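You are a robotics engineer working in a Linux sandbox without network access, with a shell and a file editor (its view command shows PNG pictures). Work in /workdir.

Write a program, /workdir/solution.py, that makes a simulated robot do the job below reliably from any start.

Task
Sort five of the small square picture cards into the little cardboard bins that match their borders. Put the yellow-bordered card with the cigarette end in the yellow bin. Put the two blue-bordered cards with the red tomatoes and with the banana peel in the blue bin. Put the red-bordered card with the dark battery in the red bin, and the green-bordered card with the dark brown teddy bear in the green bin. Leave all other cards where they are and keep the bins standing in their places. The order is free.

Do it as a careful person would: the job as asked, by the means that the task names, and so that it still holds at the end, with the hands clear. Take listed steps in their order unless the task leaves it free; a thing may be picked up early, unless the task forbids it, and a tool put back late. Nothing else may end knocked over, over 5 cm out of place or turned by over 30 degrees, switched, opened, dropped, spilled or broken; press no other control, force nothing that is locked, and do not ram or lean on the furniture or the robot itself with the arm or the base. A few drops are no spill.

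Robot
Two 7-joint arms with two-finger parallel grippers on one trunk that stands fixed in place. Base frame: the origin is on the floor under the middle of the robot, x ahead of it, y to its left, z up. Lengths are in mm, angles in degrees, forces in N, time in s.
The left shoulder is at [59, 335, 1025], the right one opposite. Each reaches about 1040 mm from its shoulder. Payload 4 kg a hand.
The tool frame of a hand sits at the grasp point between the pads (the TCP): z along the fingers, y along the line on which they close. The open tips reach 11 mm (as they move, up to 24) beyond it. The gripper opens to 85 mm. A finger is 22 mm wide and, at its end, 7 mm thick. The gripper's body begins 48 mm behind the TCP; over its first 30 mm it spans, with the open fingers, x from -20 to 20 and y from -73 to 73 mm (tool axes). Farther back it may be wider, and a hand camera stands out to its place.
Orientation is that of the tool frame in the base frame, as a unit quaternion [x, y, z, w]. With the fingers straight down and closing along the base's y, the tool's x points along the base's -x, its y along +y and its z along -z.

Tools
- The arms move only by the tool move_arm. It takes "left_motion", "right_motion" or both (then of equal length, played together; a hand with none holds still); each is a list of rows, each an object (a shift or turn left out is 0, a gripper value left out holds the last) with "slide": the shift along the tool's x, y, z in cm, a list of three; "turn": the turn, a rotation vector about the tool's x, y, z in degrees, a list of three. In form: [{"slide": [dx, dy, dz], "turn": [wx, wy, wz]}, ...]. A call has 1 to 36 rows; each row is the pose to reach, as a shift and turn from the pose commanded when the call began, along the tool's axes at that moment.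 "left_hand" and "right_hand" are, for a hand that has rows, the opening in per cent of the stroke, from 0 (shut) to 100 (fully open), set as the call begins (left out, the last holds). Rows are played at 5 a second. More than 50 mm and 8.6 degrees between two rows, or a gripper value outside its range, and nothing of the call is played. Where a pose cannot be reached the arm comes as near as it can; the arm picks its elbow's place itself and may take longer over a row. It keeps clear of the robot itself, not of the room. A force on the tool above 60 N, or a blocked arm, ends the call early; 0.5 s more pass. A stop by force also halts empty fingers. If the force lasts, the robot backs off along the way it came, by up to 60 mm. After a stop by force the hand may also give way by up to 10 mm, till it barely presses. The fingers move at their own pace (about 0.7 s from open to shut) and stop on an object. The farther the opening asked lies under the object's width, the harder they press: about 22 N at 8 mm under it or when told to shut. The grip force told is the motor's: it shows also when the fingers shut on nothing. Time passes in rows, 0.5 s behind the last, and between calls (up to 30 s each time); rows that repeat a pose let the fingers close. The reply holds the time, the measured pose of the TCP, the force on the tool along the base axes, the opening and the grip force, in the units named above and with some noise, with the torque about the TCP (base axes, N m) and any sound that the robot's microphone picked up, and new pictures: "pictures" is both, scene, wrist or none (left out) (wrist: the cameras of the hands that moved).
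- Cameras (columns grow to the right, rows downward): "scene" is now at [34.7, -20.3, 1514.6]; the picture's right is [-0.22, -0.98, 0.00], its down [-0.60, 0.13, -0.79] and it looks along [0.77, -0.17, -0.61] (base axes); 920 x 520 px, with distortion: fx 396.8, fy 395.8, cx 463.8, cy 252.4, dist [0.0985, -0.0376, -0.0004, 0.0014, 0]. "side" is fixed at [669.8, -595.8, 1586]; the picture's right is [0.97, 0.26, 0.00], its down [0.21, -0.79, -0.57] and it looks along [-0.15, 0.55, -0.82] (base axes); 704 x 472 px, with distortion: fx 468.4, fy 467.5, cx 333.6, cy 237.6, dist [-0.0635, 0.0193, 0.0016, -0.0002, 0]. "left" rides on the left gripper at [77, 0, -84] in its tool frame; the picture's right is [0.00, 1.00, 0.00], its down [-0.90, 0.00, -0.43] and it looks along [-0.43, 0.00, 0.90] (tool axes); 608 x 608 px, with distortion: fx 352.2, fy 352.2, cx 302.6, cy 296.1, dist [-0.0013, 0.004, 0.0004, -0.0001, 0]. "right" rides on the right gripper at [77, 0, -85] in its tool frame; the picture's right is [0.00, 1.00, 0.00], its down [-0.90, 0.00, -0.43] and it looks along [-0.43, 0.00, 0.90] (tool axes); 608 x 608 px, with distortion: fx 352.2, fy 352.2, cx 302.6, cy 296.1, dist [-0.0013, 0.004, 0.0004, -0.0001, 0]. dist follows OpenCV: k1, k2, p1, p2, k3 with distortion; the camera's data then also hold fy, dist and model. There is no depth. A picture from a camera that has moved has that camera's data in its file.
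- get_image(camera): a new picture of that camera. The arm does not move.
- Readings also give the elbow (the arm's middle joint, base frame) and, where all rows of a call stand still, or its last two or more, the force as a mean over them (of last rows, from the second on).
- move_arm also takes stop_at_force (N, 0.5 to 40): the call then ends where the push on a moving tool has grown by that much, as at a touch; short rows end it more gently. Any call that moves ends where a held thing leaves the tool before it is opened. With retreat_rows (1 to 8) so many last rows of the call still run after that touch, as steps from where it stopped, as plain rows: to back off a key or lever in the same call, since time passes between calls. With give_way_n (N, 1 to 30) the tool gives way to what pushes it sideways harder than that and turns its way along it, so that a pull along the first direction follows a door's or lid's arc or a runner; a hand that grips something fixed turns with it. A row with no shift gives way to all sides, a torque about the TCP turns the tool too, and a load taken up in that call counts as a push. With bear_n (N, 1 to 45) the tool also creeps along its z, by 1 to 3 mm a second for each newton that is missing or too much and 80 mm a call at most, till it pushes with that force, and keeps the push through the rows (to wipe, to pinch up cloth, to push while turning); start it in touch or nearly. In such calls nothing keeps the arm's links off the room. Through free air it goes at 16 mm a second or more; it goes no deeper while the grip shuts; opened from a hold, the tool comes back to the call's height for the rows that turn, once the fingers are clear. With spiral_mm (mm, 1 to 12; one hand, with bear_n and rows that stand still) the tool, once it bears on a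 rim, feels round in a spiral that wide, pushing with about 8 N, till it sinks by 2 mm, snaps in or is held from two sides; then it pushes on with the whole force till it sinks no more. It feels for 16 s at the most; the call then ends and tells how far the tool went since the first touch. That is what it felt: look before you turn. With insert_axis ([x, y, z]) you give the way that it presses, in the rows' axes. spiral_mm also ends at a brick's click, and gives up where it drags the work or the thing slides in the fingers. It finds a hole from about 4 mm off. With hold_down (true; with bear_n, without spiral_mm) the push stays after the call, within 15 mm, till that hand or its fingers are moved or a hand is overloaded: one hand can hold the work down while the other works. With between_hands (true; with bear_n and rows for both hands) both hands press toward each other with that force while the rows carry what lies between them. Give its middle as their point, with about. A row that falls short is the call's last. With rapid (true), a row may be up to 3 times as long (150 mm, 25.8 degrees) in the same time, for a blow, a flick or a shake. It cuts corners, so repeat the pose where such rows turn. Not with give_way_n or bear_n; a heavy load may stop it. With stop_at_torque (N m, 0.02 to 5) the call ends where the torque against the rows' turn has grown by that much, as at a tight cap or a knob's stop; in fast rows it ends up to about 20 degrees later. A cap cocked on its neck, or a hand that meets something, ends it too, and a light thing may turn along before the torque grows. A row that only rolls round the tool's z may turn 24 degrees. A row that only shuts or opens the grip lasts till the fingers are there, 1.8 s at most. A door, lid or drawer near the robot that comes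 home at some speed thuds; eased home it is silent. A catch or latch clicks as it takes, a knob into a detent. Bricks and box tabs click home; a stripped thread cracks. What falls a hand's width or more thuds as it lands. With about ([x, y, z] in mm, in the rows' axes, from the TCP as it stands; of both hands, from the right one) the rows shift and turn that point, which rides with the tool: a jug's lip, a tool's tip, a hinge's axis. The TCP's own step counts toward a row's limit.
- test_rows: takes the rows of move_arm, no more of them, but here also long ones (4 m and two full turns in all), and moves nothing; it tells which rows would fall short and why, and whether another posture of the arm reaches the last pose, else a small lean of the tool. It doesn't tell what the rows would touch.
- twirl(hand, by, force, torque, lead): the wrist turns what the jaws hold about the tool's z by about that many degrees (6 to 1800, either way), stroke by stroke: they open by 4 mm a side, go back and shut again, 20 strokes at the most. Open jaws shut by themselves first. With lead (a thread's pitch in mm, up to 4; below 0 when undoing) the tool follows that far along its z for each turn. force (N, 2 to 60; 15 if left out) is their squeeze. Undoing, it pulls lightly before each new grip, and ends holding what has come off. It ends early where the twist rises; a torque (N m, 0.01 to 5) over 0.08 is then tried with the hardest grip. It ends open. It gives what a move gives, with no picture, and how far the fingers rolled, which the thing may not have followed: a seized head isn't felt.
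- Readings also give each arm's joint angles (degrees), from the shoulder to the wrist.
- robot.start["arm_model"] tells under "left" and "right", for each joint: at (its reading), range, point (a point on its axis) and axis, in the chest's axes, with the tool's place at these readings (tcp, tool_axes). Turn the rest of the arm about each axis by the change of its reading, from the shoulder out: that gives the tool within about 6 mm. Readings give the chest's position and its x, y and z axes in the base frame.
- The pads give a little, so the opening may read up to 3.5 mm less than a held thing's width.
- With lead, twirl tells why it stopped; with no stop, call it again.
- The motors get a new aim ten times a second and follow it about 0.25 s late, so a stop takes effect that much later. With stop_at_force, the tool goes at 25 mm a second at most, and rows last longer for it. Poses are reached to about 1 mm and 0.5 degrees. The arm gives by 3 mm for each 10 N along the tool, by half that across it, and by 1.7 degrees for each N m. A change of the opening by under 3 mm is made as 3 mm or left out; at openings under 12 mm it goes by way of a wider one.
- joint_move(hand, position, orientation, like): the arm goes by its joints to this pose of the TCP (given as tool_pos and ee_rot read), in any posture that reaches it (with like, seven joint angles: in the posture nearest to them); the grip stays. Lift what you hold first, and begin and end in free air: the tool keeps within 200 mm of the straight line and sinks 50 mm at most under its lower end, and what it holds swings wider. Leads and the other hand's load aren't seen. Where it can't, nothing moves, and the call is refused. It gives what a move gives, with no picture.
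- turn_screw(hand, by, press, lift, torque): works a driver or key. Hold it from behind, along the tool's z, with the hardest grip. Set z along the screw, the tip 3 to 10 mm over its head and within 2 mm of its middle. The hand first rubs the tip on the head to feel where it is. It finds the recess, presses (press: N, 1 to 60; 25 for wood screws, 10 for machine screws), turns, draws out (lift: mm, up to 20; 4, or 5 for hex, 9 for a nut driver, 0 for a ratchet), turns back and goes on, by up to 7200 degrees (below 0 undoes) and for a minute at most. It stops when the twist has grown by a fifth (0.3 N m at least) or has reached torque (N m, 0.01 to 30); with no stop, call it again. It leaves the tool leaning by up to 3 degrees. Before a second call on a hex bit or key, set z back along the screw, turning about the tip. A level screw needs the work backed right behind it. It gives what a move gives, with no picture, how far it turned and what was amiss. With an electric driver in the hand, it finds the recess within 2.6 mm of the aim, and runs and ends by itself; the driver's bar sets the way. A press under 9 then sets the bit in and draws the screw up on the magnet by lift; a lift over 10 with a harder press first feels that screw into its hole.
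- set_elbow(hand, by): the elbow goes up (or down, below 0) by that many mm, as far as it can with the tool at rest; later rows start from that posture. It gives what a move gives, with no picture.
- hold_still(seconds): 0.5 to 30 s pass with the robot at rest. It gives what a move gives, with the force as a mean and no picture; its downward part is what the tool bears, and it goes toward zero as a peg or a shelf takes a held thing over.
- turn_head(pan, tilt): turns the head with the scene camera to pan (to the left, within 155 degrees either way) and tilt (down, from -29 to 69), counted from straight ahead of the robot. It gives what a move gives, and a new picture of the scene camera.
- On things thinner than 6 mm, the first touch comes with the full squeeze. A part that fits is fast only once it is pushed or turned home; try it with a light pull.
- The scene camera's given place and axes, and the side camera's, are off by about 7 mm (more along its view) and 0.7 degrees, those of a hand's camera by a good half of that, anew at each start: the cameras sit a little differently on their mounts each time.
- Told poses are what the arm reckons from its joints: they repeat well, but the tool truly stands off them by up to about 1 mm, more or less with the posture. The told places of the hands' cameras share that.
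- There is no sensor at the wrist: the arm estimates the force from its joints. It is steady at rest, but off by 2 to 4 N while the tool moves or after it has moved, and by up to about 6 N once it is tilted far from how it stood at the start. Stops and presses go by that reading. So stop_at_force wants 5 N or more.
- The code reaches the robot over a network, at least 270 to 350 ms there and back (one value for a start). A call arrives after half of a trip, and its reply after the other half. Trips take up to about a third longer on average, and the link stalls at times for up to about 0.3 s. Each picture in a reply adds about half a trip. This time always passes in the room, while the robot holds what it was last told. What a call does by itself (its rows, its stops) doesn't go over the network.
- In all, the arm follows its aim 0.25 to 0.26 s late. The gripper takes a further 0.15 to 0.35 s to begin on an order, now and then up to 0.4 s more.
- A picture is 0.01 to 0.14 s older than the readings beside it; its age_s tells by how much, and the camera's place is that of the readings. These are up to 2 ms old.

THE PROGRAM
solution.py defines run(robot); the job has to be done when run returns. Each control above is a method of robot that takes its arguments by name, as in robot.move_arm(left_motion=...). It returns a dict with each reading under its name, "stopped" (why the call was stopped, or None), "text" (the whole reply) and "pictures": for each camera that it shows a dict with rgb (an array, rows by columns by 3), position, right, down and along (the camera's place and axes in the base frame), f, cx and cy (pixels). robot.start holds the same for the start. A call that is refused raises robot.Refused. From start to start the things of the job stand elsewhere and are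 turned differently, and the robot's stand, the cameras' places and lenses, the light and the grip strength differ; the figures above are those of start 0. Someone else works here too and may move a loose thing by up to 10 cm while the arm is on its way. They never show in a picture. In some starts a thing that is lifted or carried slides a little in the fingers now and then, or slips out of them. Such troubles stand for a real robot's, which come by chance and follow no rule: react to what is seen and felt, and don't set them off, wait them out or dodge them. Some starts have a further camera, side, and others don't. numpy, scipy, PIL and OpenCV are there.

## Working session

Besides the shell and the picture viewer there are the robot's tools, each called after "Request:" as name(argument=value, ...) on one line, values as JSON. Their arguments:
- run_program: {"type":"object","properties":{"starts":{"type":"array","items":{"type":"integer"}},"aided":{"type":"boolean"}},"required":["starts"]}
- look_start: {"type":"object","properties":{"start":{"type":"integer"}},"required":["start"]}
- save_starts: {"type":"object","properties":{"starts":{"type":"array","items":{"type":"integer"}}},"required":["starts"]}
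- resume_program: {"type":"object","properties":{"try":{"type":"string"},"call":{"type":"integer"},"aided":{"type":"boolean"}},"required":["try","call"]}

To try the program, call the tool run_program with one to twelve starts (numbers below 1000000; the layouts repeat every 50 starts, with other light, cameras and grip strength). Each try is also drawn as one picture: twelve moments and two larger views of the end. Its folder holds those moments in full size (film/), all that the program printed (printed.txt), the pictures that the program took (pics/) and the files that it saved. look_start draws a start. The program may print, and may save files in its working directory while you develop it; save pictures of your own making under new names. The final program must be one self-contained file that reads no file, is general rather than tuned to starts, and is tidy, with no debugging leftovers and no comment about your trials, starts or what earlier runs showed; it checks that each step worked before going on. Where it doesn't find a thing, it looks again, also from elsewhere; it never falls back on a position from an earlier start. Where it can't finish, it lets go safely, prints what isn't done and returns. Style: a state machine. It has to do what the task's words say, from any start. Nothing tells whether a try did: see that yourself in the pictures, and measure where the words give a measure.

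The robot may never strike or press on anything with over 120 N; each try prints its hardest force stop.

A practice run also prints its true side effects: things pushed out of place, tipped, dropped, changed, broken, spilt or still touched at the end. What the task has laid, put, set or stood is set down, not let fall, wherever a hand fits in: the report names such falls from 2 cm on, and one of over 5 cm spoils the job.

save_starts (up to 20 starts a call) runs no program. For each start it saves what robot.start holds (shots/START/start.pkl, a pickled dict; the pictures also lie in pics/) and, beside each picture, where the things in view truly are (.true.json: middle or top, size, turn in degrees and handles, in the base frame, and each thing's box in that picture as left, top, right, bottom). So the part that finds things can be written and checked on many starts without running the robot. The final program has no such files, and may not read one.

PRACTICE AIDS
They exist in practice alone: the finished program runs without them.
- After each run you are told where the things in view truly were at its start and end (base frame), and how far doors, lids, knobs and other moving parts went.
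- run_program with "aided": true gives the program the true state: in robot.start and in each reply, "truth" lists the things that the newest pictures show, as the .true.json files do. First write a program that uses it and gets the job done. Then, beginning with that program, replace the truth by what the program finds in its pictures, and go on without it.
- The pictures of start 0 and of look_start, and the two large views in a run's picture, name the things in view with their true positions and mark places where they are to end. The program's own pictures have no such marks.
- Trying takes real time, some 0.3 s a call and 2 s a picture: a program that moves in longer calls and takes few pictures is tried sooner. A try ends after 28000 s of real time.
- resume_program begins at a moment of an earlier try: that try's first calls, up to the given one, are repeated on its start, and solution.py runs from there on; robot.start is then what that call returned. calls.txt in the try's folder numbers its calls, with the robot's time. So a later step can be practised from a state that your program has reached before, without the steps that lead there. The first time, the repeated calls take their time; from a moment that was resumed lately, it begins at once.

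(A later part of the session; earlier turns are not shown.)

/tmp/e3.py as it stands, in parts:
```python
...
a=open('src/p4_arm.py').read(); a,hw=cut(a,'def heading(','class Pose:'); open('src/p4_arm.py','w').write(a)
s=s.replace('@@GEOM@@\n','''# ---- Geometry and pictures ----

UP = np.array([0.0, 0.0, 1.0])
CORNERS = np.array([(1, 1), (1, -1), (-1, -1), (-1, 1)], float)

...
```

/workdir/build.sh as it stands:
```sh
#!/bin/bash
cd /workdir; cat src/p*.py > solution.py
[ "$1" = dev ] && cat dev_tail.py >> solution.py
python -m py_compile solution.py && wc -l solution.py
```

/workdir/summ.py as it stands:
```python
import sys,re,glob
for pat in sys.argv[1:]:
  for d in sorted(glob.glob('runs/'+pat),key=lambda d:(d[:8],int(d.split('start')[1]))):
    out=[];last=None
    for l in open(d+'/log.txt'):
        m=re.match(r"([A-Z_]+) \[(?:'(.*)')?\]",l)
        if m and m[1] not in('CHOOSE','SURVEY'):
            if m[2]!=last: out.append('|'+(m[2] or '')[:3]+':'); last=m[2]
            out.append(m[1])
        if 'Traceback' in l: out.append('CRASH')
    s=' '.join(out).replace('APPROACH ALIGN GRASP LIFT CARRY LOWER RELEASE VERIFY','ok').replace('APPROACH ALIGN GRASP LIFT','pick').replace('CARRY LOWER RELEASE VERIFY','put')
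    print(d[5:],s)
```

```bash
cd /workdir && grep -B4 -A6 'TRUTH red' runs/023_start213/log.txt runs/023_start223/log.txt -h | cut -c1-190; echo; grep -B7 -A1 'left the tool' runs/023_start215/log.txt | cut -c1-200 | grep -v 'bin \|cards'; grep -B3 -A3 'TRUTH green\|TRUTH blue' runs/023_start222/log.txt | cut -c1-200
```

```text
     cards [('bat', 0.99, [1.0, -0.3])]
   plan ('left', -2, 16, 0) 1.2 True
   cpu 2.8
ALIGN ['battery']
      TRUTH red hazardous waste bin [760.0, -4.0, 785.0] -> [831.0, 20.0, 785.0] 137.0 0
   #43 t176.4 l n5 [664.5, -52.0, 851.7] yaw -54 lean [9.5, -12.9] err [0.5, -0.4, -0.1] 0.4 op 39.4 0.1 F 1.4  
   #44 t179.6 l n12 [664.5, -52.0, 798.5] yaw -54 lean [9.5, -12.9] err [-0.7, -0.0, -1.3] 0.4 op 39.4 0.1 F 0.7 PIC 
     cards [('bat', 0.98, [0.5, 0.0])]
GRASP ['battery']
   #45 t183.2 l n16 [664.0, -51.7, 772.5] yaw -54 lean [9.5, -12.9] err [0.3, -0.1, 12.3] 0.3 op 39.4 0.5 F 2.4  stopped in row 13 (left hand): the force on the tool changed by as much as wa
   #46 t185.4 l n5 [664.3, -51.8, 784.8] yaw -53 lean [9.8, -12.8] err [-0.1, -0.4, 1.1] 0.1 op 30.0 16.6 F 3.4  
--
     cards [('bat', 0.99, [-0.7, 0.5])]
   plan ('left', 0, 10, 0) 0.8 True
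   cpu 2.8
ALIGN ['battery']
      TRUTH red hazardous waste bin [791.0, -6.0, 785.0] -> [789.0, -60.0, 785.0] -55.0 0
   #43 t172.7 l n6 [702.6, -62.6, 850.8] yaw -4 lean [10.0, -0.7] err [-0.2, 0.4, -1.2] 0.1 op 39.3 0.0 F 2.3  
      TRUTH red hazardous waste bin [789.0, -60.0, 785.0] -> [789.0, -76.0, 785.0] -54.0 0
   #44 t176.0 l n12 [702.6, -62.6, 797.6] yaw -4 lean [10.0, -0.7] err [0.2, 0.0, -0.2] 0.2 op 39.3 0.1 F 1.8 PIC 
     cards [('bat', 0.97, [0.0, -0.1])]
GRASP ['battery']
   #45 t179.7 l n16 [703.3, -63.2, 771.6] yaw -4 lean [10.0, -0.8] err [0.1, -0.4, 12.5] 0.1 op 39.3 0.5 F 2.5  stopped in row 13 (left hand): the force on the tool changed by as much as was
   #46 t181.9 l n5 [703.4, -63.6, 784.1] yaw -4 lean [10.0, -0.7] err [0.5, 0.1, 1.1] 0.1 op 30.0 19.7 F 2.5  
LIFT ['battery']

   #22 t100.0 l n12 [699.5, 247.6, 799.2] yaw -30 lean [8.6, -5.0] err [-0.9, -0.3, -0.1] 0.2 op 39.2 0.1 F 1.7 PIC 
GRASP ['tomato']
   #23 t104.0 l n17 [699.8, 246.3, 773.2] yaw -30 lean [8.7, -5.0] err [-0.5, -0.1, 11.5] 0.2 op 39.2 0.3 F 2.9  stopped in row 14 (left hand): the force on the tool changed by as much as was asked; t
   #24 t106.2 l n5 [699.3, 246.2, 784.7] yaw -30 lean [8.5, -4.9] err [0.2, 0.1, 1.0] 0.1 op 30.0 14.4 F 2.8  
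LIFT ['tomato']
      TRUTH tomato card [697.0, 248.0, 762.0] -> [700.0, 243.0, 761.0] -114.0 0
   #25 t107.7 l n6 [699.4, 246.2, 852.0] yaw -30 lean [8.6, -4.9] err [0.1, 0.2, -17.3] 0.1 op 23.2 0.0 F 1.4 PIC stopped in row 5 (left hand): the held thing left the tool; the commanded pose is now 
RECOVER ['tomato']
--
LIFT ['banana peel']
      TRUTH banana peel card [683.0, 146.0, 762.0] -> [683.0, 145.0, 826.0] -10.0 0
   #46 t182.2 r n6 [683.3, 143.6, 852.0] yaw 80 lean [2.9, 15.9] err [-0.7, -1.2, -2.0] 0.2 op 30.0 14.1 F 1.0 PIC 
     hold [-3.9, -0.0, 24.4] 15.8 -> ([-3.9, 0.0, 24.4], 15.8) 0
CARRY ['banana peel']
     route [[692.5, -37.9], [758.1, -17.3]]
      TRUTH banana peel card [683.0, 145.0, 826.0] -> [688.0, 74.0, 761.0] 102.0 180
   #47 t185.0 r n14 [758.1, -17.3, 852.8] yaw 18 lean [8.2, 3.7] err [-70.0, 58.3, -0.5] 37.4 op 23.2 0.1 F 1.3 PIC stopped in row 6 (right hand): the held thing left the tool; the commanded pose is n
RECOVER ['banana peel']
--
LIFT ['battery']
      TRUTH battery card [806.0, -354.0, 761.0] -> [806.0, -355.0, 827.0] 48.0 0
   #66 t253.9 r n6 [807.9, -354.4, 851.8] yaw -41 lean [12.2, -10.7] err [-0.4, -0.1, -0.4] 0.2 op 30.0 14.2 F 1.1 PIC 
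     hold [-7.4, -0.0, 23.3] 16.1 -> ([-7.4, 0.0, 23.3], 16.1) 0
CARRY ['battery']
     route [[778.6, -253.5], [870.0, -120.6]]
      TRUTH battery card [806.0, -355.0, 827.0] -> [839.0, -184.0, 761.0] 150.0 180
   #67 t260.2 r n25 [870.0, -120.6, 856.1] yaw 82 lean [17.9, 21.0] err [-18.2, -24.3, -0.7] 14.1 op 23.2 0.1 F 0.7 PIC stopped in row 22 (right hand): the held thing left the tool; the commanded pose
RECOVER ['battery']
--
LIFT ['battery']
      TRUTH battery card [766.0, -164.0, 762.0] -> [766.0, -165.0, 827.0] 151.0 179
   #82 t326.4 r n6 [752.7, -155.2, 851.0] yaw -28 lean [35.4, -19.0] err [-0.2, -0.7, -0.5] 0.4 op 30.0 14.5 F 2.7 PIC 
     hold [-2.9, 0.0, 28.9] 40.3 -> ([-2.9, 0.0, 28.9], 40.3) 0
CARRY ['battery']
     route [[876.4, -186.4], [870.7, -117.5]]
      TRUTH battery card [766.0, -165.0, 827.0] -> [766.0, -167.0, 761.0] 178.0 180
   #83 t329.2 r n21 [870.7, -117.5, 864.5] yaw 72 lean [21.5, 5.6] err [-84.2, -46.4, -10.9] 81.0 op 23.2 0.1 F 0.9 PIC stopped in row 4 (right hand): the held thing left the tool; the commanded pose 
RECOVER ['battery']
--
   #88 t353.3 r n12 [750.2, -163.2, 797.3] yaw -4 lean [44.9, -3.1] err [0.1, 0.1, 0.5] 0.4 op 39.2 0.0 F 3.5 PIC 
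     backs [(1.07, [766.3, -164.6], 176, [0.3, 2.4])]
GRASP ['battery']
   #89 t357.1 r n17 [748.4, -163.4, 771.3] yaw -4 lean [44.9, -3.1] err [-0.3, 0.4, 12.2] 0.4 op 39.2 0.3 F 1.1  stopped in row 13 (right hand): the force on the tool changed by as much as was asked; 
   #90 t359.5 r n5 [748.1, -163.0, 783.5] yaw -4 lean [45.2, -3.2] err [0.1, -0.6, 0.8] 0.3 op 30.0 13.9 F 2.8  
LIFT ['battery']
      TRUTH battery card [767.0, -166.0, 762.0] -> [743.0, -152.0, 761.0] 175.0 180
   #91 t361.8 r n6 [748.2, -163.3, 850.2] yaw -4 lean [45.1, -3.2] err [0.1, -0.5, 0.4] 0.3 op 25.6 0.2 F 1.8 PIC stopped in row 6 (right hand): the held thing left the tool; the commanded pose is now
RECOVER ['battery']
   #75 t296.8 r n14 [848.9, -143.8, 800.4] yaw -40 lean [17.7, -3.2] err [-0.4, 0.3, 0.1] 0.2 op 29.9 15.0 F 1.8  
RELEASE ['teddy bear']
      TRUTH teddy card [851.0, -141.0, 777.0] -> [851.0, -142.0, 764.0] 48.0 0
      TRUTH green recycling bin [858.0, -141.0, 785.0] -> [857.0, -143.0, 785.0] 132.0 0
   #76 t299.8 r n5 [848.7, -143.6, 800.5] yaw -40 lean [17.7, -3.1] err [0.3, -0.2, -0.1] 0.1 op 35.4 0.0 F 3.2  
VERIFY ['teddy bear']
   #77 t302.4 r n5 [848.9, -143.7, 854.0] yaw -40 lean [18.2, -3.0] err [0.3, -0.6, 0.6] 0.1 op 35.4 0.0 F 2.5  
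```

Request:
run_program(starts=[224,225,226,227,228,229,230,231], aided=true)

```text
start 224: the program ran to its end; ended at 262 s after 72 calls; force stops 0; side effects: none; picture: runs/024_start224/film.png
truly, at the start (base frame, mm): cigarette end card middle [667.0, 119.0, 761.0], turned 24.0 degrees; yellow other-waste bin middle [792.0, -14.0, 785.0], turned 96.0 degrees; tomato card middle [816.0, 302.0, 761.0], turned -174.0 degrees; blue kitchen waste bin middle [829.0, 101.0, 785.0], turned 143.0 degrees; battery card middle [717.0, -41.0, 761.0], turned 21.0 degrees; red hazardous waste bin middle [634.0, -184.0, 785.0], turned -169.0 degrees; teddy card middle [662.0, -259.0, 761.0], turned 14.0 degrees; green recycling bin middle [735.0, -304.0, 785.0], turned 20.0 degrees; banana peel card middle [643.0, 180.0, 761.0], turned -59.0 degrees
truly, at the end (base frame, mm): cigarette end card middle [797.0, -11.0, 763.0], turned -76.0 degrees; yellow other-waste bin middle [792.0, -14.0, 785.0], turned 96.0 degrees; tomato card middle [834.0, 108.0, 763.0], turned 144.0 degrees; blue kitchen waste bin middle [829.0, 101.0, 785.0], turned 143.0 degrees; battery card middle [635.0, -184.0, 763.0], turned 11.0 degrees; red hazardous waste bin middle [634.0, -184.0, 785.0], turned -169.0 degrees; teddy card middle [734.0, -303.0, 763.0], turned 110.0 degrees; green recycling bin middle [735.0, -304.0, 785.0], turned 20.0 degrees; banana peel card middle [832.0, 105.0, 766.0], turned -38.0 degrees
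calls 70 t 262.1

start 225: the program ran to its end; ended at 269 s after 74 calls; force stops 0; side effects: none; picture: runs/024_start225/film.png
truly, at the start (base frame, mm): cigarette end card middle [792.0, -144.0, 761.0], turned 1.0 degrees; yellow other-waste bin middle [654.0, 216.0, 785.0], turned -81.0 degrees; tomato card middle [548.0, 235.0, 761.0], turned 1.0 degrees; blue kitchen waste bin middle [587.0, 76.0, 785.0], turned -170.0 degrees; battery card middle [670.0, -248.0, 761.0], turned 102.0 degrees; red hazardous waste bin middle [788.0, 63.0, 785.0], turned -100.0 degrees; teddy card middle [593.0, -479.0, 761.0], turned -31.0 degrees; green recycling bin middle [766.0, -225.0, 785.0], turned 64.0 degrees; banana peel card middle [695.0, -35.0, 761.0], turned -140.0 degrees
truly, at the end (base frame, mm): cigarette end card middle [652.0, 214.0, 763.0], turned 98.0 degrees; yellow other-waste bin middle [654.0, 216.0, 785.0], turned -81.0 degrees; tomato card middle [583.0, 86.0, 763.0], turned 14.0 degrees; blue kitchen waste bin middle [587.0, 76.0, 785.0], turned -170.0 degrees; battery card middle [787.0, 68.0, 763.0], turned 81.0 degrees; red hazardous waste bin middle [788.0, 63.0, 785.0], turned -100.0 degrees; teddy card middle [769.0, -226.0, 763.0], turned 64.0 degrees; green recycling bin middle [766.0, -225.0, 785.0], turned 64.0 degrees; banana peel card middle [586.0, 77.0, 766.0], turned -88.0 degrees
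LOWER was cut short: the fingers are empty
The tomato card slipped out of the fingers.
calls 72 t 269.1

start 226: the program ran to its end; ended at 236 s after 67 calls; force stops 0; side effects: none; picture: runs/024_start226/film.png
truly, at the start (base frame, mm): cigarette end card middle [753.0, -19.0, 761.0], turned -66.0 degrees; yellow other-waste bin middle [811.0, 161.0, 785.0], turned -15.0 degrees; tomato card middle [836.0, 59.0, 761.0], turned 114.0 degrees; blue kitchen waste bin middle [710.0, 325.0, 785.0], turned -73.0 degrees; battery card middle [805.0, -3.0, 761.0], turned 102.0 degrees; red hazardous waste bin middle [717.0, -222.0, 785.0], turned -43.0 degrees; teddy card middle [792.0, -381.0, 761.0], turned 176.0 degrees; green recycling bin middle [889.0, -175.0, 785.0], turned 50.0 degrees; banana peel card middle [812.0, 342.0, 761.0], turned -23.0 degrees
truly, at the end (base frame, mm): cigarette end card middle [810.0, 161.0, 763.0], turned -15.0 degrees; yellow other-waste bin middle [811.0, 161.0, 785.0], turned -15.0 degrees; tomato card middle [703.0, 327.0, 763.0], turned 25.0 degrees; blue kitchen waste bin middle [710.0, 325.0, 785.0], turned -73.0 degrees; battery card middle [710.0, -223.0, 763.0], turned 55.0 degrees; red hazardous waste bin middle [717.0, -222.0, 785.0], turned -43.0 degrees; teddy card middle [885.0, -176.0, 763.0], turned -139.0 degrees; green recycling bin middle [889.0, -175.0, 785.0], turned 50.0 degrees; banana peel card middle [703.0, 323.0, 766.0], turned -64.0 degrees
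calls 65 t 236.3

start 227: the program ran to its end; ended at 234 s after 67 calls; force stops 0; side effects: none; picture: runs/024_start227/film.png
truly, at the start (base frame, mm): cigarette end card middle [658.0, -85.0, 761.0], turned -141.0 degrees; yellow other-waste bin middle [730.0, 5.0, 785.0], turned 103.0 degrees; tomato card middle [701.0, 154.0, 761.0], turned 143.0 degrees; blue kitchen waste bin middle [619.0, 44.0, 785.0], turned -165.0 degrees; battery card middle [629.0, -184.0, 761.0], turned -77.0 degrees; red hazardous waste bin middle [774.0, -110.0, 785.0], turned -137.0 degrees; teddy card middle [597.0, -97.0, 761.0], turned 11.0 degrees; green recycling bin middle [631.0, -298.0, 785.0], turned -123.0 degrees; banana peel card middle [716.0, 263.0, 761.0], turned -17.0 degrees
truly, at the end (base frame, mm): cigarette end card middle [739.0, 8.0, 763.0], turned -167.0 degrees; yellow other-waste bin middle [730.0, 5.0, 785.0], turned 103.0 degrees; tomato card middle [618.0, 46.0, 763.0], turned -173.0 degrees; blue kitchen waste bin middle [619.0, 44.0, 785.0], turned -165.0 degrees; battery card middle [769.0, -107.0, 763.0], turned -47.0 degrees; red hazardous waste bin middle [774.0, -110.0, 785.0], turned -137.0 degrees; teddy card middle [624.0, -296.0, 763.0], turned 50.0 degrees; green recycling bin middle [631.0, -298.0, 785.0], turned -123.0 degrees; banana peel card middle [615.0, 50.0, 766.0], turned 15.0 degrees
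calls 65 t 234.1

start 228: the program ran to its end; ended at 239 s after 67 calls; force stops 0; side effects: none; picture: runs/024_start228/film.png
truly, at the start (base frame, mm): cigarette end card middle [606.0, -169.0, 761.0], turned -23.0 degrees; yellow other-waste bin middle [689.0, -81.0, 785.0], turned -92.0 degrees; tomato card middle [785.0, 224.0, 761.0], turned -52.0 degrees; blue kitchen waste bin middle [772.0, 66.0, 785.0], turned -18.0 degrees; battery card middle [854.0, -244.0, 761.0], turned -58.0 degrees; red hazardous waste bin middle [836.0, -79.0, 785.0], turned 33.0 degrees; teddy card middle [712.0, -490.0, 761.0], turned -124.0 degrees; green recycling bin middle [813.0, -359.0, 785.0], turned -30.0 degrees; banana peel card middle [677.0, 39.0, 761.0], turned 134.0 degrees
truly, at the end (base frame, mm): cigarette end card middle [687.0, -80.0, 763.0], turned 80.0 degrees; yellow other-waste bin middle [689.0, -81.0, 785.0], turned -92.0 degrees; tomato card middle [768.0, 58.0, 763.0], turned -17.0 degrees; blue kitchen waste bin middle [772.0, 66.0, 785.0], turned -18.0 degrees; battery card middle [835.0, -84.0, 763.0], turned -56.0 degrees; red hazardous waste bin middle [836.0, -79.0, 785.0], turned 33.0 degrees; teddy card middle [811.0, -361.0, 763.0], turned -119.0 degrees; green recycling bin middle [813.0, -359.0, 785.0], turned -30.0 degrees; banana peel card middle [770.0, 67.0, 766.0], turned 163.0 degrees
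calls 65 t 238.5

start 229: the program ran to its end; ended at 265 s after 72 calls; force stops 0; side effects: none; picture: runs/024_start229/film.png
truly, at the start (base frame, mm): cigarette end card middle [729.0, -229.0, 761.0], turned -85.0 degrees; yellow other-waste bin middle [681.0, -146.0, 785.0], turned 13.0 degrees; tomato card middle [758.0, 155.0, 761.0], turned 124.0 degrees; blue kitchen waste bin middle [865.0, 85.0, 785.0], turned 175.0 degrees; battery card middle [673.0, 40.0, 761.0], turned -99.0 degrees; red hazardous waste bin middle [824.0, -153.0, 785.0], turned -95.0 degrees; teddy card middle [719.0, -462.0, 761.0], turned -168.0 degrees; green recycling bin middle [822.0, -436.0, 785.0], turned 128.0 degrees; banana peel card middle [787.0, 70.0, 761.0], turned -78.0 degrees
truly, at the end (base frame, mm): cigarette end card middle [678.0, -148.0, 763.0], turned -166.0 degrees; yellow other-waste bin middle [681.0, -146.0, 785.0], turned 13.0 degrees; tomato card middle [864.0, 91.0, 763.0], turned 174.0 degrees; blue kitchen waste bin middle [865.0, 85.0, 785.0], turned 175.0 degrees; battery card middle [826.0, -153.0, 763.0], turned -5.0 degrees; red hazardous waste bin middle [824.0, -153.0, 785.0], turned -95.0 degrees; teddy card middle [828.0, -430.0, 763.0], turned 128.0 degrees; green recycling bin middle [822.0, -436.0, 785.0], turned 128.0 degrees; banana peel card middle [864.0, 91.0, 766.0], turned -96.0 degrees
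calls 70 t 265.3

start 230: the program ran to its end; ended at 267 s after 72 calls; force stops 0; side effects: none; picture: runs/024_start230/film.png
truly, at the start (base frame, mm): cigarette end card middle [888.0, -51.0, 761.0], turned 16.0 degrees; yellow other-waste bin middle [823.0, -161.0, 785.0], turned 66.0 degrees; tomato card middle [867.0, 293.0, 761.0], turned 63.0 degrees; blue kitchen waste bin middle [856.0, 126.0, 785.0], turned -108.0 degrees; battery card middle [689.0, -39.0, 761.0], turned -127.0 degrees; red hazardous waste bin middle [689.0, -187.0, 785.0], turned -177.0 degrees; teddy card middle [785.0, -278.0, 761.0], turned 117.0 degrees; green recycling bin middle [706.0, -303.0, 785.0], turned 78.0 degrees; banana peel card middle [645.0, 254.0, 761.0], turned -64.0 degrees
truly, at the end (base frame, mm): cigarette end card middle [828.0, -169.0, 763.0], turned 58.0 degrees; yellow other-waste bin middle [823.0, -161.0, 785.0], turned 66.0 degrees; tomato card middle [852.0, 126.0, 763.0], turned 140.0 degrees; blue kitchen waste bin middle [854.0, 127.0, 785.0], turned -108.0 degrees; battery card middle [689.0, -188.0, 763.0], turned -177.0 degrees; red hazardous waste bin middle [689.0, -187.0, 785.0], turned -177.0 degrees; teddy card middle [709.0, -306.0, 763.0], turned 168.0 degrees; green recycling bin middle [706.0, -303.0, 785.0], turned 78.0 degrees; banana peel card middle [851.0, 124.0, 766.0], turned -26.0 degrees
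calls 70 t 267.1

start 231: the program ran to its end; ended at 248 s after 69 calls; force stops 0; side effects: none; picture: runs/024_start231/film.png
truly, at the start (base frame, mm): cigarette end card middle [617.0, -20.0, 761.0], turned 1.0 degrees; yellow other-waste bin middle [684.0, 48.0, 785.0], turned 3.0 degrees; tomato card middle [640.0, 269.0, 761.0], turned 95.0 degrees; blue kitchen waste bin middle [709.0, 277.0, 785.0], turned -88.0 degrees; battery card middle [740.0, 106.0, 761.0], turned 16.0 degrees; red hazardous waste bin middle [812.0, 12.0, 785.0], turned 51.0 degrees; teddy card middle [785.0, -109.0, 761.0], turned -109.0 degrees; green recycling bin middle [623.0, -278.0, 785.0], turned -97.0 degrees; banana peel card middle [605.0, 79.0, 761.0], turned -94.0 degrees
truly, at the end (base frame, mm): cigarette end card middle [662.0, 105.0, 763.0], turned 6.0 degrees; yellow other-waste bin middle [662.0, 106.0, 785.0], turned -2.0 degrees; tomato card middle [701.0, 280.0, 763.0], turned 10.0 degrees; blue kitchen waste bin middle [709.0, 277.0, 785.0], turned -88.0 degrees; battery card middle [812.0, 3.0, 763.0], turned 43.0 degrees; red hazardous waste bin middle [812.0, 12.0, 785.0], turned 51.0 degrees; teddy card middle [623.0, -280.0, 763.0], turned -7.0 degrees; green recycling bin middle [623.0, -278.0, 785.0], turned -97.0 degrees; banana peel card middle [705.0, 278.0, 766.0], turned -170.0 degrees
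calls 67 t 247.4
```

Request:
run_program(starts=[232,233,234,235,236,237,238,239], aided=true)

```text
start 232: the program ran to its end; ended at 249 s after 67 calls; force stops 0; side effects: none; picture: runs/025_start232/film.png
truly, at the start (base frame, mm): cigarette end card middle [735.0, 261.0, 761.0], turned 18.0 degrees; yellow other-waste bin middle [847.0, 104.0, 785.0], turned -96.0 degrees; tomato card middle [842.0, 414.0, 761.0], turned -27.0 degrees; blue kitchen waste bin middle [699.0, 360.0, 785.0], turned -148.0 degrees; battery card middle [748.0, 25.0, 761.0], turned -40.0 degrees; red hazardous waste bin middle [778.0, -92.0, 785.0], turned 139.0 degrees; teddy card middle [749.0, -308.0, 761.0], turned -90.0 degrees; green recycling bin middle [758.0, -232.0, 785.0], turned 161.0 degrees; banana peel card middle [786.0, 341.0, 761.0], turned 13.0 degrees
truly, at the end (base frame, mm): cigarette end card middle [847.0, 106.0, 763.0], turned -78.0 degrees; yellow other-waste bin middle [847.0, 104.0, 785.0], turned -96.0 degrees; tomato card middle [696.0, 360.0, 763.0], turned 32.0 degrees; blue kitchen waste bin middle [699.0, 361.0, 785.0], turned -148.0 degrees; battery card middle [780.0, -90.0, 763.0], turned -123.0 degrees; red hazardous waste bin middle [778.0, -92.0, 785.0], turned 139.0 degrees; teddy card middle [758.0, -230.0, 763.0], turned -11.0 degrees; green recycling bin middle [758.0, -232.0, 785.0], turned 161.0 degrees; banana peel card middle [691.0, 367.0, 766.0], turned 32.0 degrees
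calls 65 t 248.6

start 233: the program ran to its end; ended at 236 s after 67 calls; force stops 0; side effects: none; picture: runs/025_start233/film.png
truly, at the start (base frame, mm): cigarette end card middle [691.0, 184.0, 761.0], turned 164.0 degrees; yellow other-waste bin middle [794.0, 111.0, 785.0], turned -89.0 degrees; tomato card middle [558.0, 219.0, 761.0], turned 14.0 degrees; blue kitchen waste bin middle [675.0, 361.0, 785.0], turned -144.0 degrees; battery card middle [657.0, -196.0, 761.0], turned -135.0 degrees; red hazardous waste bin middle [624.0, 74.0, 785.0], turned 51.0 degrees; teddy card middle [703.0, -44.0, 761.0], turned 142.0 degrees; green recycling bin middle [783.0, -380.0, 785.0], turned 129.0 degrees; banana peel card middle [687.0, -1.0, 761.0], turned 159.0 degrees
truly, at the end (base frame, mm): cigarette end card middle [797.0, 112.0, 763.0], turned 99.0 degrees; yellow other-waste bin middle [794.0, 111.0, 785.0], turned -89.0 degrees; tomato card middle [672.0, 364.0, 763.0], turned 28.0 degrees; blue kitchen waste bin middle [675.0, 361.0, 785.0], turned -144.0 degrees; battery card middle [624.0, 67.0, 763.0], turned -129.0 degrees; red hazardous waste bin middle [624.0, 74.0, 785.0], turned 51.0 degrees; teddy card middle [783.0, -376.0, 763.0], turned 39.0 degrees; green recycling bin middle [783.0, -380.0, 785.0], turned 129.0 degrees; banana peel card middle [671.0, 362.0, 766.0], turned -143.0 degrees
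calls 65 t 235.3

start 234: the program ran to its end; ended at 296 s after 83 calls; force stops 0; side effects: none; picture: runs/025_start234/film.png
truly, at the start (base frame, mm): cigarette end card middle [654.0, -89.0, 761.0], turned 147.0 degrees; yellow other-waste bin middle [796.0, 128.0, 785.0], turned 9.0 degrees; tomato card middle [859.0, 286.0, 761.0], turned 94.0 degrees; blue kitchen waste bin middle [802.0, 436.0, 785.0], turned 141.0 degrees; battery card middle [675.0, -7.0, 761.0], turned 19.0 degrees; red hazardous waste bin middle [793.0, -244.0, 785.0], turned -91.0 degrees; teddy card middle [625.0, -424.0, 761.0], turned 175.0 degrees; green recycling bin middle [834.0, -419.0, 785.0], turned 175.0 degrees; banana peel card middle [847.0, 7.0, 761.0], turned 34.0 degrees
truly, at the end (base frame, mm): cigarette end card middle [794.0, 121.0, 763.0], turned -172.0 degrees; yellow other-waste bin middle [796.0, 128.0, 785.0], turned 9.0 degrees; tomato card middle [806.0, 443.0, 763.0], turned 52.0 degrees; blue kitchen waste bin middle [802.0, 437.0, 785.0], turned 141.0 degrees; battery card middle [789.0, -244.0, 763.0], turned 81.0 degrees; red hazardous waste bin middle [793.0, -244.0, 785.0], turned -91.0 degrees; teddy card middle [831.0, -418.0, 763.0], turned 174.0 degrees; green recycling bin middle [834.0, -419.0, 785.0], turned 175.0 degrees; banana peel card middle [802.0, 444.0, 766.0], turned 139.0 degrees
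CARRY was cut short: stopped in row 9 (left hand): the held thing left the tool; the commanded pose is now the measured one
The banana peel card slipped out of the fingers.
calls 81 t 295.8

start 235: the program ran to its end; ended at 234 s after 67 calls; force stops 0; side effects: none; picture: runs/025_start235/film.png
truly, at the start (base frame, mm): cigarette end card middle [687.0, -51.0, 761.0], turned -80.0 degrees; yellow other-waste bin middle [761.0, 30.0, 785.0], turned 27.0 degrees; tomato card middle [663.0, 100.0, 761.0], turned 119.0 degrees; blue kitchen waste bin middle [761.0, 225.0, 785.0], turned -66.0 degrees; battery card middle [635.0, -250.0, 761.0], turned -56.0 degrees; red hazardous waste bin middle [606.0, -112.0, 785.0], turned -175.0 degrees; teddy card middle [804.0, -366.0, 761.0], turned 93.0 degrees; green recycling bin middle [822.0, -285.0, 785.0], turned -75.0 degrees; banana peel card middle [748.0, -105.0, 761.0], turned -146.0 degrees
truly, at the end (base frame, mm): cigarette end card middle [763.0, 21.0, 763.0], turned -62.0 degrees; yellow other-waste bin middle [761.0, 30.0, 785.0], turned 27.0 degrees; tomato card middle [760.0, 226.0, 763.0], turned 123.0 degrees; blue kitchen waste bin middle [761.0, 225.0, 785.0], turned -66.0 degrees; battery card middle [608.0, -113.0, 763.0], turned -85.0 degrees; red hazardous waste bin middle [606.0, -112.0, 785.0], turned -175.0 degrees; teddy card middle [818.0, -280.0, 763.0], turned 13.0 degrees; green recycling bin middle [822.0, -285.0, 785.0], turned -75.0 degrees; banana peel card middle [757.0, 226.0, 766.0], turned -147.0 degrees
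calls 65 t 234.1

start 236: the program ran to its end; ended at 251 s after 72 calls; force stops 0; side effects: none; picture: runs/025_start236/film.png
truly, at the start (base frame, mm): cigarette end card middle [664.0, -9.0, 761.0], turned 143.0 degrees; yellow other-waste bin middle [604.0, 110.0, 785.0], turned -178.0 degrees; tomato card middle [627.0, 246.0, 761.0], turned 81.0 degrees; blue kitchen waste bin middle [750.0, 270.0, 785.0], turned -67.0 degrees; battery card middle [858.0, -246.0, 761.0], turned -21.0 degrees; red hazardous waste bin middle [747.0, -283.0, 785.0], turned -49.0 degrees; teddy card middle [637.0, -144.0, 761.0], turned -30.0 degrees; green recycling bin middle [622.0, -263.0, 785.0], turned 143.0 degrees; banana peel card middle [637.0, 198.0, 761.0], turned 91.0 degrees
truly, at the end (base frame, mm): cigarette end card middle [605.0, 111.0, 763.0], turned 174.0 degrees; yellow other-waste bin middle [604.0, 110.0, 785.0], turned -178.0 degrees; tomato card middle [748.0, 270.0, 763.0], turned 32.0 degrees; blue kitchen waste bin middle [750.0, 270.0, 785.0], turned -67.0 degrees; battery card middle [745.0, -279.0, 763.0], turned -48.0 degrees; red hazardous waste bin middle [747.0, -283.0, 785.0], turned -49.0 degrees; teddy card middle [621.0, -259.0, 763.0], turned -127.0 degrees; green recycling bin middle [622.0, -263.0, 785.0], turned 143.0 degrees; banana peel card middle [748.0, 270.0, 766.0], turned 122.0 degrees
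calls 70 t 250.5

start 237: the program ran to its end; ended at 244 s after 72 calls; force stops 0; side effects: none; picture: runs/025_start237/film.png
truly, at the start (base frame, mm): cigarette end card middle [800.0, 225.0, 761.0], turned 160.0 degrees; yellow other-waste bin middle [812.0, 358.0, 785.0], turned 176.0 degrees; tomato card middle [680.0, 479.0, 761.0], turned 89.0 degrees; blue kitchen waste bin middle [716.0, 333.0, 785.0], turned 26.0 degrees; battery card middle [591.0, -123.0, 761.0], turned 96.0 degrees; red hazardous waste bin middle [679.0, 24.0, 785.0], turned -105.0 degrees; teddy card middle [611.0, -404.0, 761.0], turned -150.0 degrees; green recycling bin middle [711.0, -116.0, 785.0], turned -98.0 degrees; banana peel card middle [678.0, 108.0, 761.0], turned 36.0 degrees
truly, at the end (base frame, mm): cigarette end card middle [811.0, 358.0, 763.0], turned 175.0 degrees; yellow other-waste bin middle [812.0, 358.0, 785.0], turned 176.0 degrees; tomato card middle [716.0, 326.0, 763.0], turned 116.0 degrees; blue kitchen waste bin middle [716.0, 333.0, 785.0], turned 26.0 degrees; battery card middle [675.0, 24.0, 763.0], turned 157.0 degrees; red hazardous waste bin middle [679.0, 24.0, 785.0], turned -105.0 degrees; teddy card middle [711.0, -118.0, 763.0], turned -106.0 degrees; green recycling bin middle [711.0, -116.0, 785.0], turned -98.0 degrees; banana peel card middle [716.0, 329.0, 766.0], turned 18.0 degrees
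calls 70 t 244.2

start 238: the program ran to its end; ended at 299 s after 84 calls; force stops 0; side effects: none; picture: runs/025_start238/film.png
truly, at the start (base frame, mm): cigarette end card middle [617.0, -106.0, 761.0], turned 52.0 degrees; yellow other-waste bin middle [718.0, 275.0, 785.0], turned 136.0 degrees; tomato card middle [579.0, 89.0, 761.0], turned 147.0 degrees; blue kitchen waste bin middle [784.0, 440.0, 785.0], turned -89.0 degrees; battery card middle [626.0, -205.0, 761.0], turned -55.0 degrees; red hazardous waste bin middle [765.0, 4.0, 785.0], turned -101.0 degrees; teddy card middle [765.0, -297.0, 761.0], turned 110.0 degrees; green recycling bin middle [718.0, -169.0, 785.0], turned 29.0 degrees; banana peel card middle [578.0, 311.0, 761.0], turned -107.0 degrees
truly, at the end (base frame, mm): cigarette end card middle [718.0, 275.0, 763.0], turned 46.0 degrees; yellow other-waste bin middle [718.0, 275.0, 785.0], turned 136.0 degrees; tomato card middle [784.0, 439.0, 763.0], turned -97.0 degrees; blue kitchen waste bin middle [784.0, 440.0, 785.0], turned -89.0 degrees; battery card middle [759.0, 5.0, 763.0], turned -11.0 degrees; red hazardous waste bin middle [765.0, 4.0, 785.0], turned -101.0 degrees; teddy card middle [719.0, -175.0, 763.0], turned 119.0 degrees; green recycling bin middle [718.0, -169.0, 785.0], turned 29.0 degrees; banana peel card middle [780.0, 439.0, 766.0], turned -7.0 degrees
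CARRY was cut short: stopped in row 8 (left hand): the held thing left the tool; the commanded pose is now the measured one
The tomato card slipped out of the fingers.
LIFT was cut short: the fingers are empty
The banana peel card slipped out of the fingers.
calls 82 t 298.5

start 239: the program ran to its end; ended at 312 s after 81 calls; force stops 0; side effects: none; picture: runs/025_start239/film.png
truly, at the start (base frame, mm): cigarette end card middle [681.0, 284.0, 761.0], turned 77.0 degrees; yellow other-waste bin middle [910.0, 194.0, 785.0], turned -14.0 degrees; tomato card middle [667.0, 239.0, 761.0], turned 5.0 degrees; blue kitchen waste bin middle [876.0, 389.0, 785.0], turned 114.0 degrees; battery card middle [729.0, 118.0, 761.0], turned -93.0 degrees; red hazardous waste bin middle [868.0, 10.0, 785.0], turned 105.0 degrees; teddy card middle [648.0, -20.0, 761.0], turned 2.0 degrees; green recycling bin middle [864.0, -248.0, 785.0], turned 98.0 degrees; banana peel card middle [761.0, 160.0, 761.0], turned -131.0 degrees
truly, at the end (base frame, mm): cigarette end card middle [905.0, 190.0, 763.0], turned 77.0 degrees; yellow other-waste bin middle [910.0, 194.0, 785.0], turned -14.0 degrees; tomato card middle [874.0, 393.0, 763.0], turned -55.0 degrees; blue kitchen waste bin middle [876.0, 389.0, 785.0], turned 114.0 degrees; battery card middle [869.0, 12.0, 763.0], turned -156.0 degrees; red hazardous waste bin middle [868.0, 10.0, 785.0], turned 105.0 degrees; teddy card middle [867.0, -242.0, 763.0], turned -72.0 degrees; green recycling bin middle [864.0, -248.0, 785.0], turned 98.0 degrees; banana peel card middle [874.0, 395.0, 766.0], turned -145.0 degrees
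CARRY was cut short: stopped in row 8 (left hand): the held thing left the tool; the commanded pose is now the measured one
The cigarette end card slipped out of the fingers.
calls 79 t 311.4
```

```bash
cd /workdir; python summ.py '024_*' '025_*'
```

```text
024_start224 |cig: ok |tom: APPROACH ALIGN VERIFY ok |ban: ok |bat: ok |ted: ok |: FINISH
024_start225 |cig: ok |tom: pick CARRY LOWER RECOVER RELEASE VERIFY |ban: ok |bat: APPROACH ALIGN VERIFY ok |ted: ok |: FINISH
024_start226 |cig: ok |tom: ok |ban: ok |bat: ok |ted: ok |: FINISH
024_start227 |cig: ok |tom: ok |ban: ok |bat: ok |ted: ok |: FINISH
024_start228 |cig: ok |tom: ok |ban: ok |bat: ok |ted: ok |: FINISH
024_start229 |cig: ok |tom: APPROACH ALIGN VERIFY ok |ban: ok |bat: ok |ted: ok |: FINISH
024_start230 |cig: ok |tom: ok |ban: ok |bat: APPROACH ALIGN VERIFY ok |ted: ok |: FINISH
024_start231 |cig: pick CARRY put |tom: ok |ban: ok |bat: ok |ted: ok |: FINISH
025_start232 |cig: ok |tom: ok |ban: ok |bat: ok |ted: ok |: FINISH
025_start233 |cig: ok |tom: ok |ban: ok |bat: ok |ted: ok |: FINISH
025_start234 |cig: ok |tom: ok |ban: pick CARRY RECOVER RELEASE VERIFY APPROACH DRAG VERIFY ok |bat: ok |ted: ok |: FINISH
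025_start235 |cig: ok |tom: ok |ban: ok |bat: ok |ted: ok |: FINISH
025_start236 |cig: ok |tom: APPROACH ALIGN VERIFY ok |ban: ok |bat: ok |ted: ok |: FINISH
025_start237 |cig: APPROACH ALIGN VERIFY ok |tom: ok |ban: ok |bat: ok |ted: ok |: FINISH
025_start238 |cig: ok |tom: pick CARRY RECOVER RELEASE VERIFY ok |ban: pick RECOVER RELEASE VERIFY ok |bat: ok |ted: ok |: FINISH
025_start239 |cig: pick CARRY RECOVER RELEASE VERIFY ok |tom: APPROACH ALIGN VERIFY ok |ban: ok |bat: ok |ted: ok |: FINISH
```

```bash
cd /workdir && grep -B5 -A8 'TRUTH yellow' runs/024_start231/log.txt | cut -c1-180; ./build.sh; awk 'length>120' solution.py; python -m pyflakes solution.py 2>&1 | head; python - <<'E'
import ast,re
src=open('solution.py').read(); t=ast.parse(src)
names=set()
for n in ast.walk(t):
    if isinstance(n,(ast.FunctionDef,ast.ClassDef)): names.add(n.name)
    if isinstance(n,ast.Attribute) and isinstance(n.ctx,ast.Store): names.add(n.attr)
    if isinstance(n,ast.alias): names.add(n.asname or n.name)
for n in t.body:
    if isinstance(n,ast.Assign):
        for x in ast.walk(n.targets[0]):
            if isinstance(x,ast.Name): names.add(x.id)
print('used once:',sorted(n for n in names if len(re.findall(r'\b'+re.escape(n)+r'\b',src))<2))
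for f in ast.walk(t):
    if isinstance(f,ast.FunctionDef):
        st={x.id for x in ast.walk(f) if isinstance(x,ast.Name) and isinstance(x.ctx,ast.Store)}|{a.arg for a in f.args.args}
        ld={x.id for x in ast.walk(f) if isinstance(x,ast.Name) and isinstance(x.ctx,ast.Load)}
        if st-ld-{'_','self'}: print(f.name,st-ld-{'_','self'})
E
grep -n -i 'truth\|open(\|pickle\|debug\|trial\|start [0-9]\|print(' solution.py
```

```text
     cards [('ban', 0.98, [0.9, -0.1]), ('cig', 0.97, [0.0, -1.1])]
   plan ('right', 0, 10, 0) 0.8 True
   cpu 1.6
ALIGN ['cigarette end']
   #9 t48.9 r n7 [619.3, -21.1, 850.1] yaw 0 lean [10.0, 0.1] err [1.1, -0.2, -0.4] 0.4 op 38.9 0.1 F 1.7  
      TRUTH yellow other-waste bin [684.0, 48.0, 785.0] -> [662.0, 106.0, 785.0] -2.0 0
   #10 t52.2 r n12 [619.3, -21.1, 796.8] yaw 0 lean [10.0, 0.1] err [0.9, -0.0, 0.1] 0.3 op 38.9 0.0 F 1.9 PIC 
     cards [('cig', 0.9, [-0.4, -1.4])]
GRASP ['cigarette end']
   #11 t55.8 r n17 [618.9, -21.4, 770.8] yaw 1 lean [10.0, 0.1] err [-0.3, 0.2, 14.2] 0.4 op 38.9 0.0 F 1.2  stopped in row 13 (right hand): the force on the tool changed by as muc
   #12 t58.0 r n5 [618.6, -21.2, 785.0] yaw 1 lean [9.8, 0.2] err [0.3, -0.4, 1.2] 0.1 op 30.0 18.2 F 2.8  
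LIFT ['cigarette end']
      TRUTH cigarette end card [617.0, -20.0, 762.0] -> [617.0, -20.0, 827.0] 1.0 0
   #13 t60.1 r n6 [618.8, -21.4, 852.3] yaw 1 lean [9.8, 0.2] err [-0.1, 0.0, -0.8] 0.1 op 30.0 17.5 F 0.7 PIC 
1469 solution.py
python3.13: No module named pyflakes
used once: ['align', 'approach', 'carry', 'choose', 'finish', 'lift', 'nudge', 'recover', 'search', 'set_down', 'survey', 'verify']
245:        trials = [(name, outline + (0, 0, quarter * np.pi / 2)) for name in CARDS for quarter in range(4)]
246:        scores = [likeness(view, pose, z, name, blur) for name, pose in trials]
249:        name, pose = trials[int(np.argmax(scores))]
487:        trials = mount + np.stack(np.meshgrid(ticks, ticks, ticks), axis=-1).reshape(-1, 3)
488:        score = np.zeros(len(trials))
491:            score += np.sqrt(np.abs(view.sample(view.project(edge - trials[:, None]), slope).mean(axis=1)))
492:        mount = trials[np.argmax(score)]
1073:                print(f"{state.name} was cut short: {trouble}")
1078:                print(f"Not done: the {name} card was not seen in the {colour} bin.")
1275:        print("No table with bins was found.")
1448:            print(f"The {self.name} card slipped out of the fingers.")
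```

```bash
cd /workdir && sed -i 's/\btrials\b/guesses/g' src/*.py && ./build.sh && awk 'length>120' solution.py && tail -5 solution.py && md5sum solution.py
```

```text
1469 solution.py
        return State.DONE


def run(robot):
    Job(robot).run()
38a769887cf609c34787d684162b4294  solution.py
```

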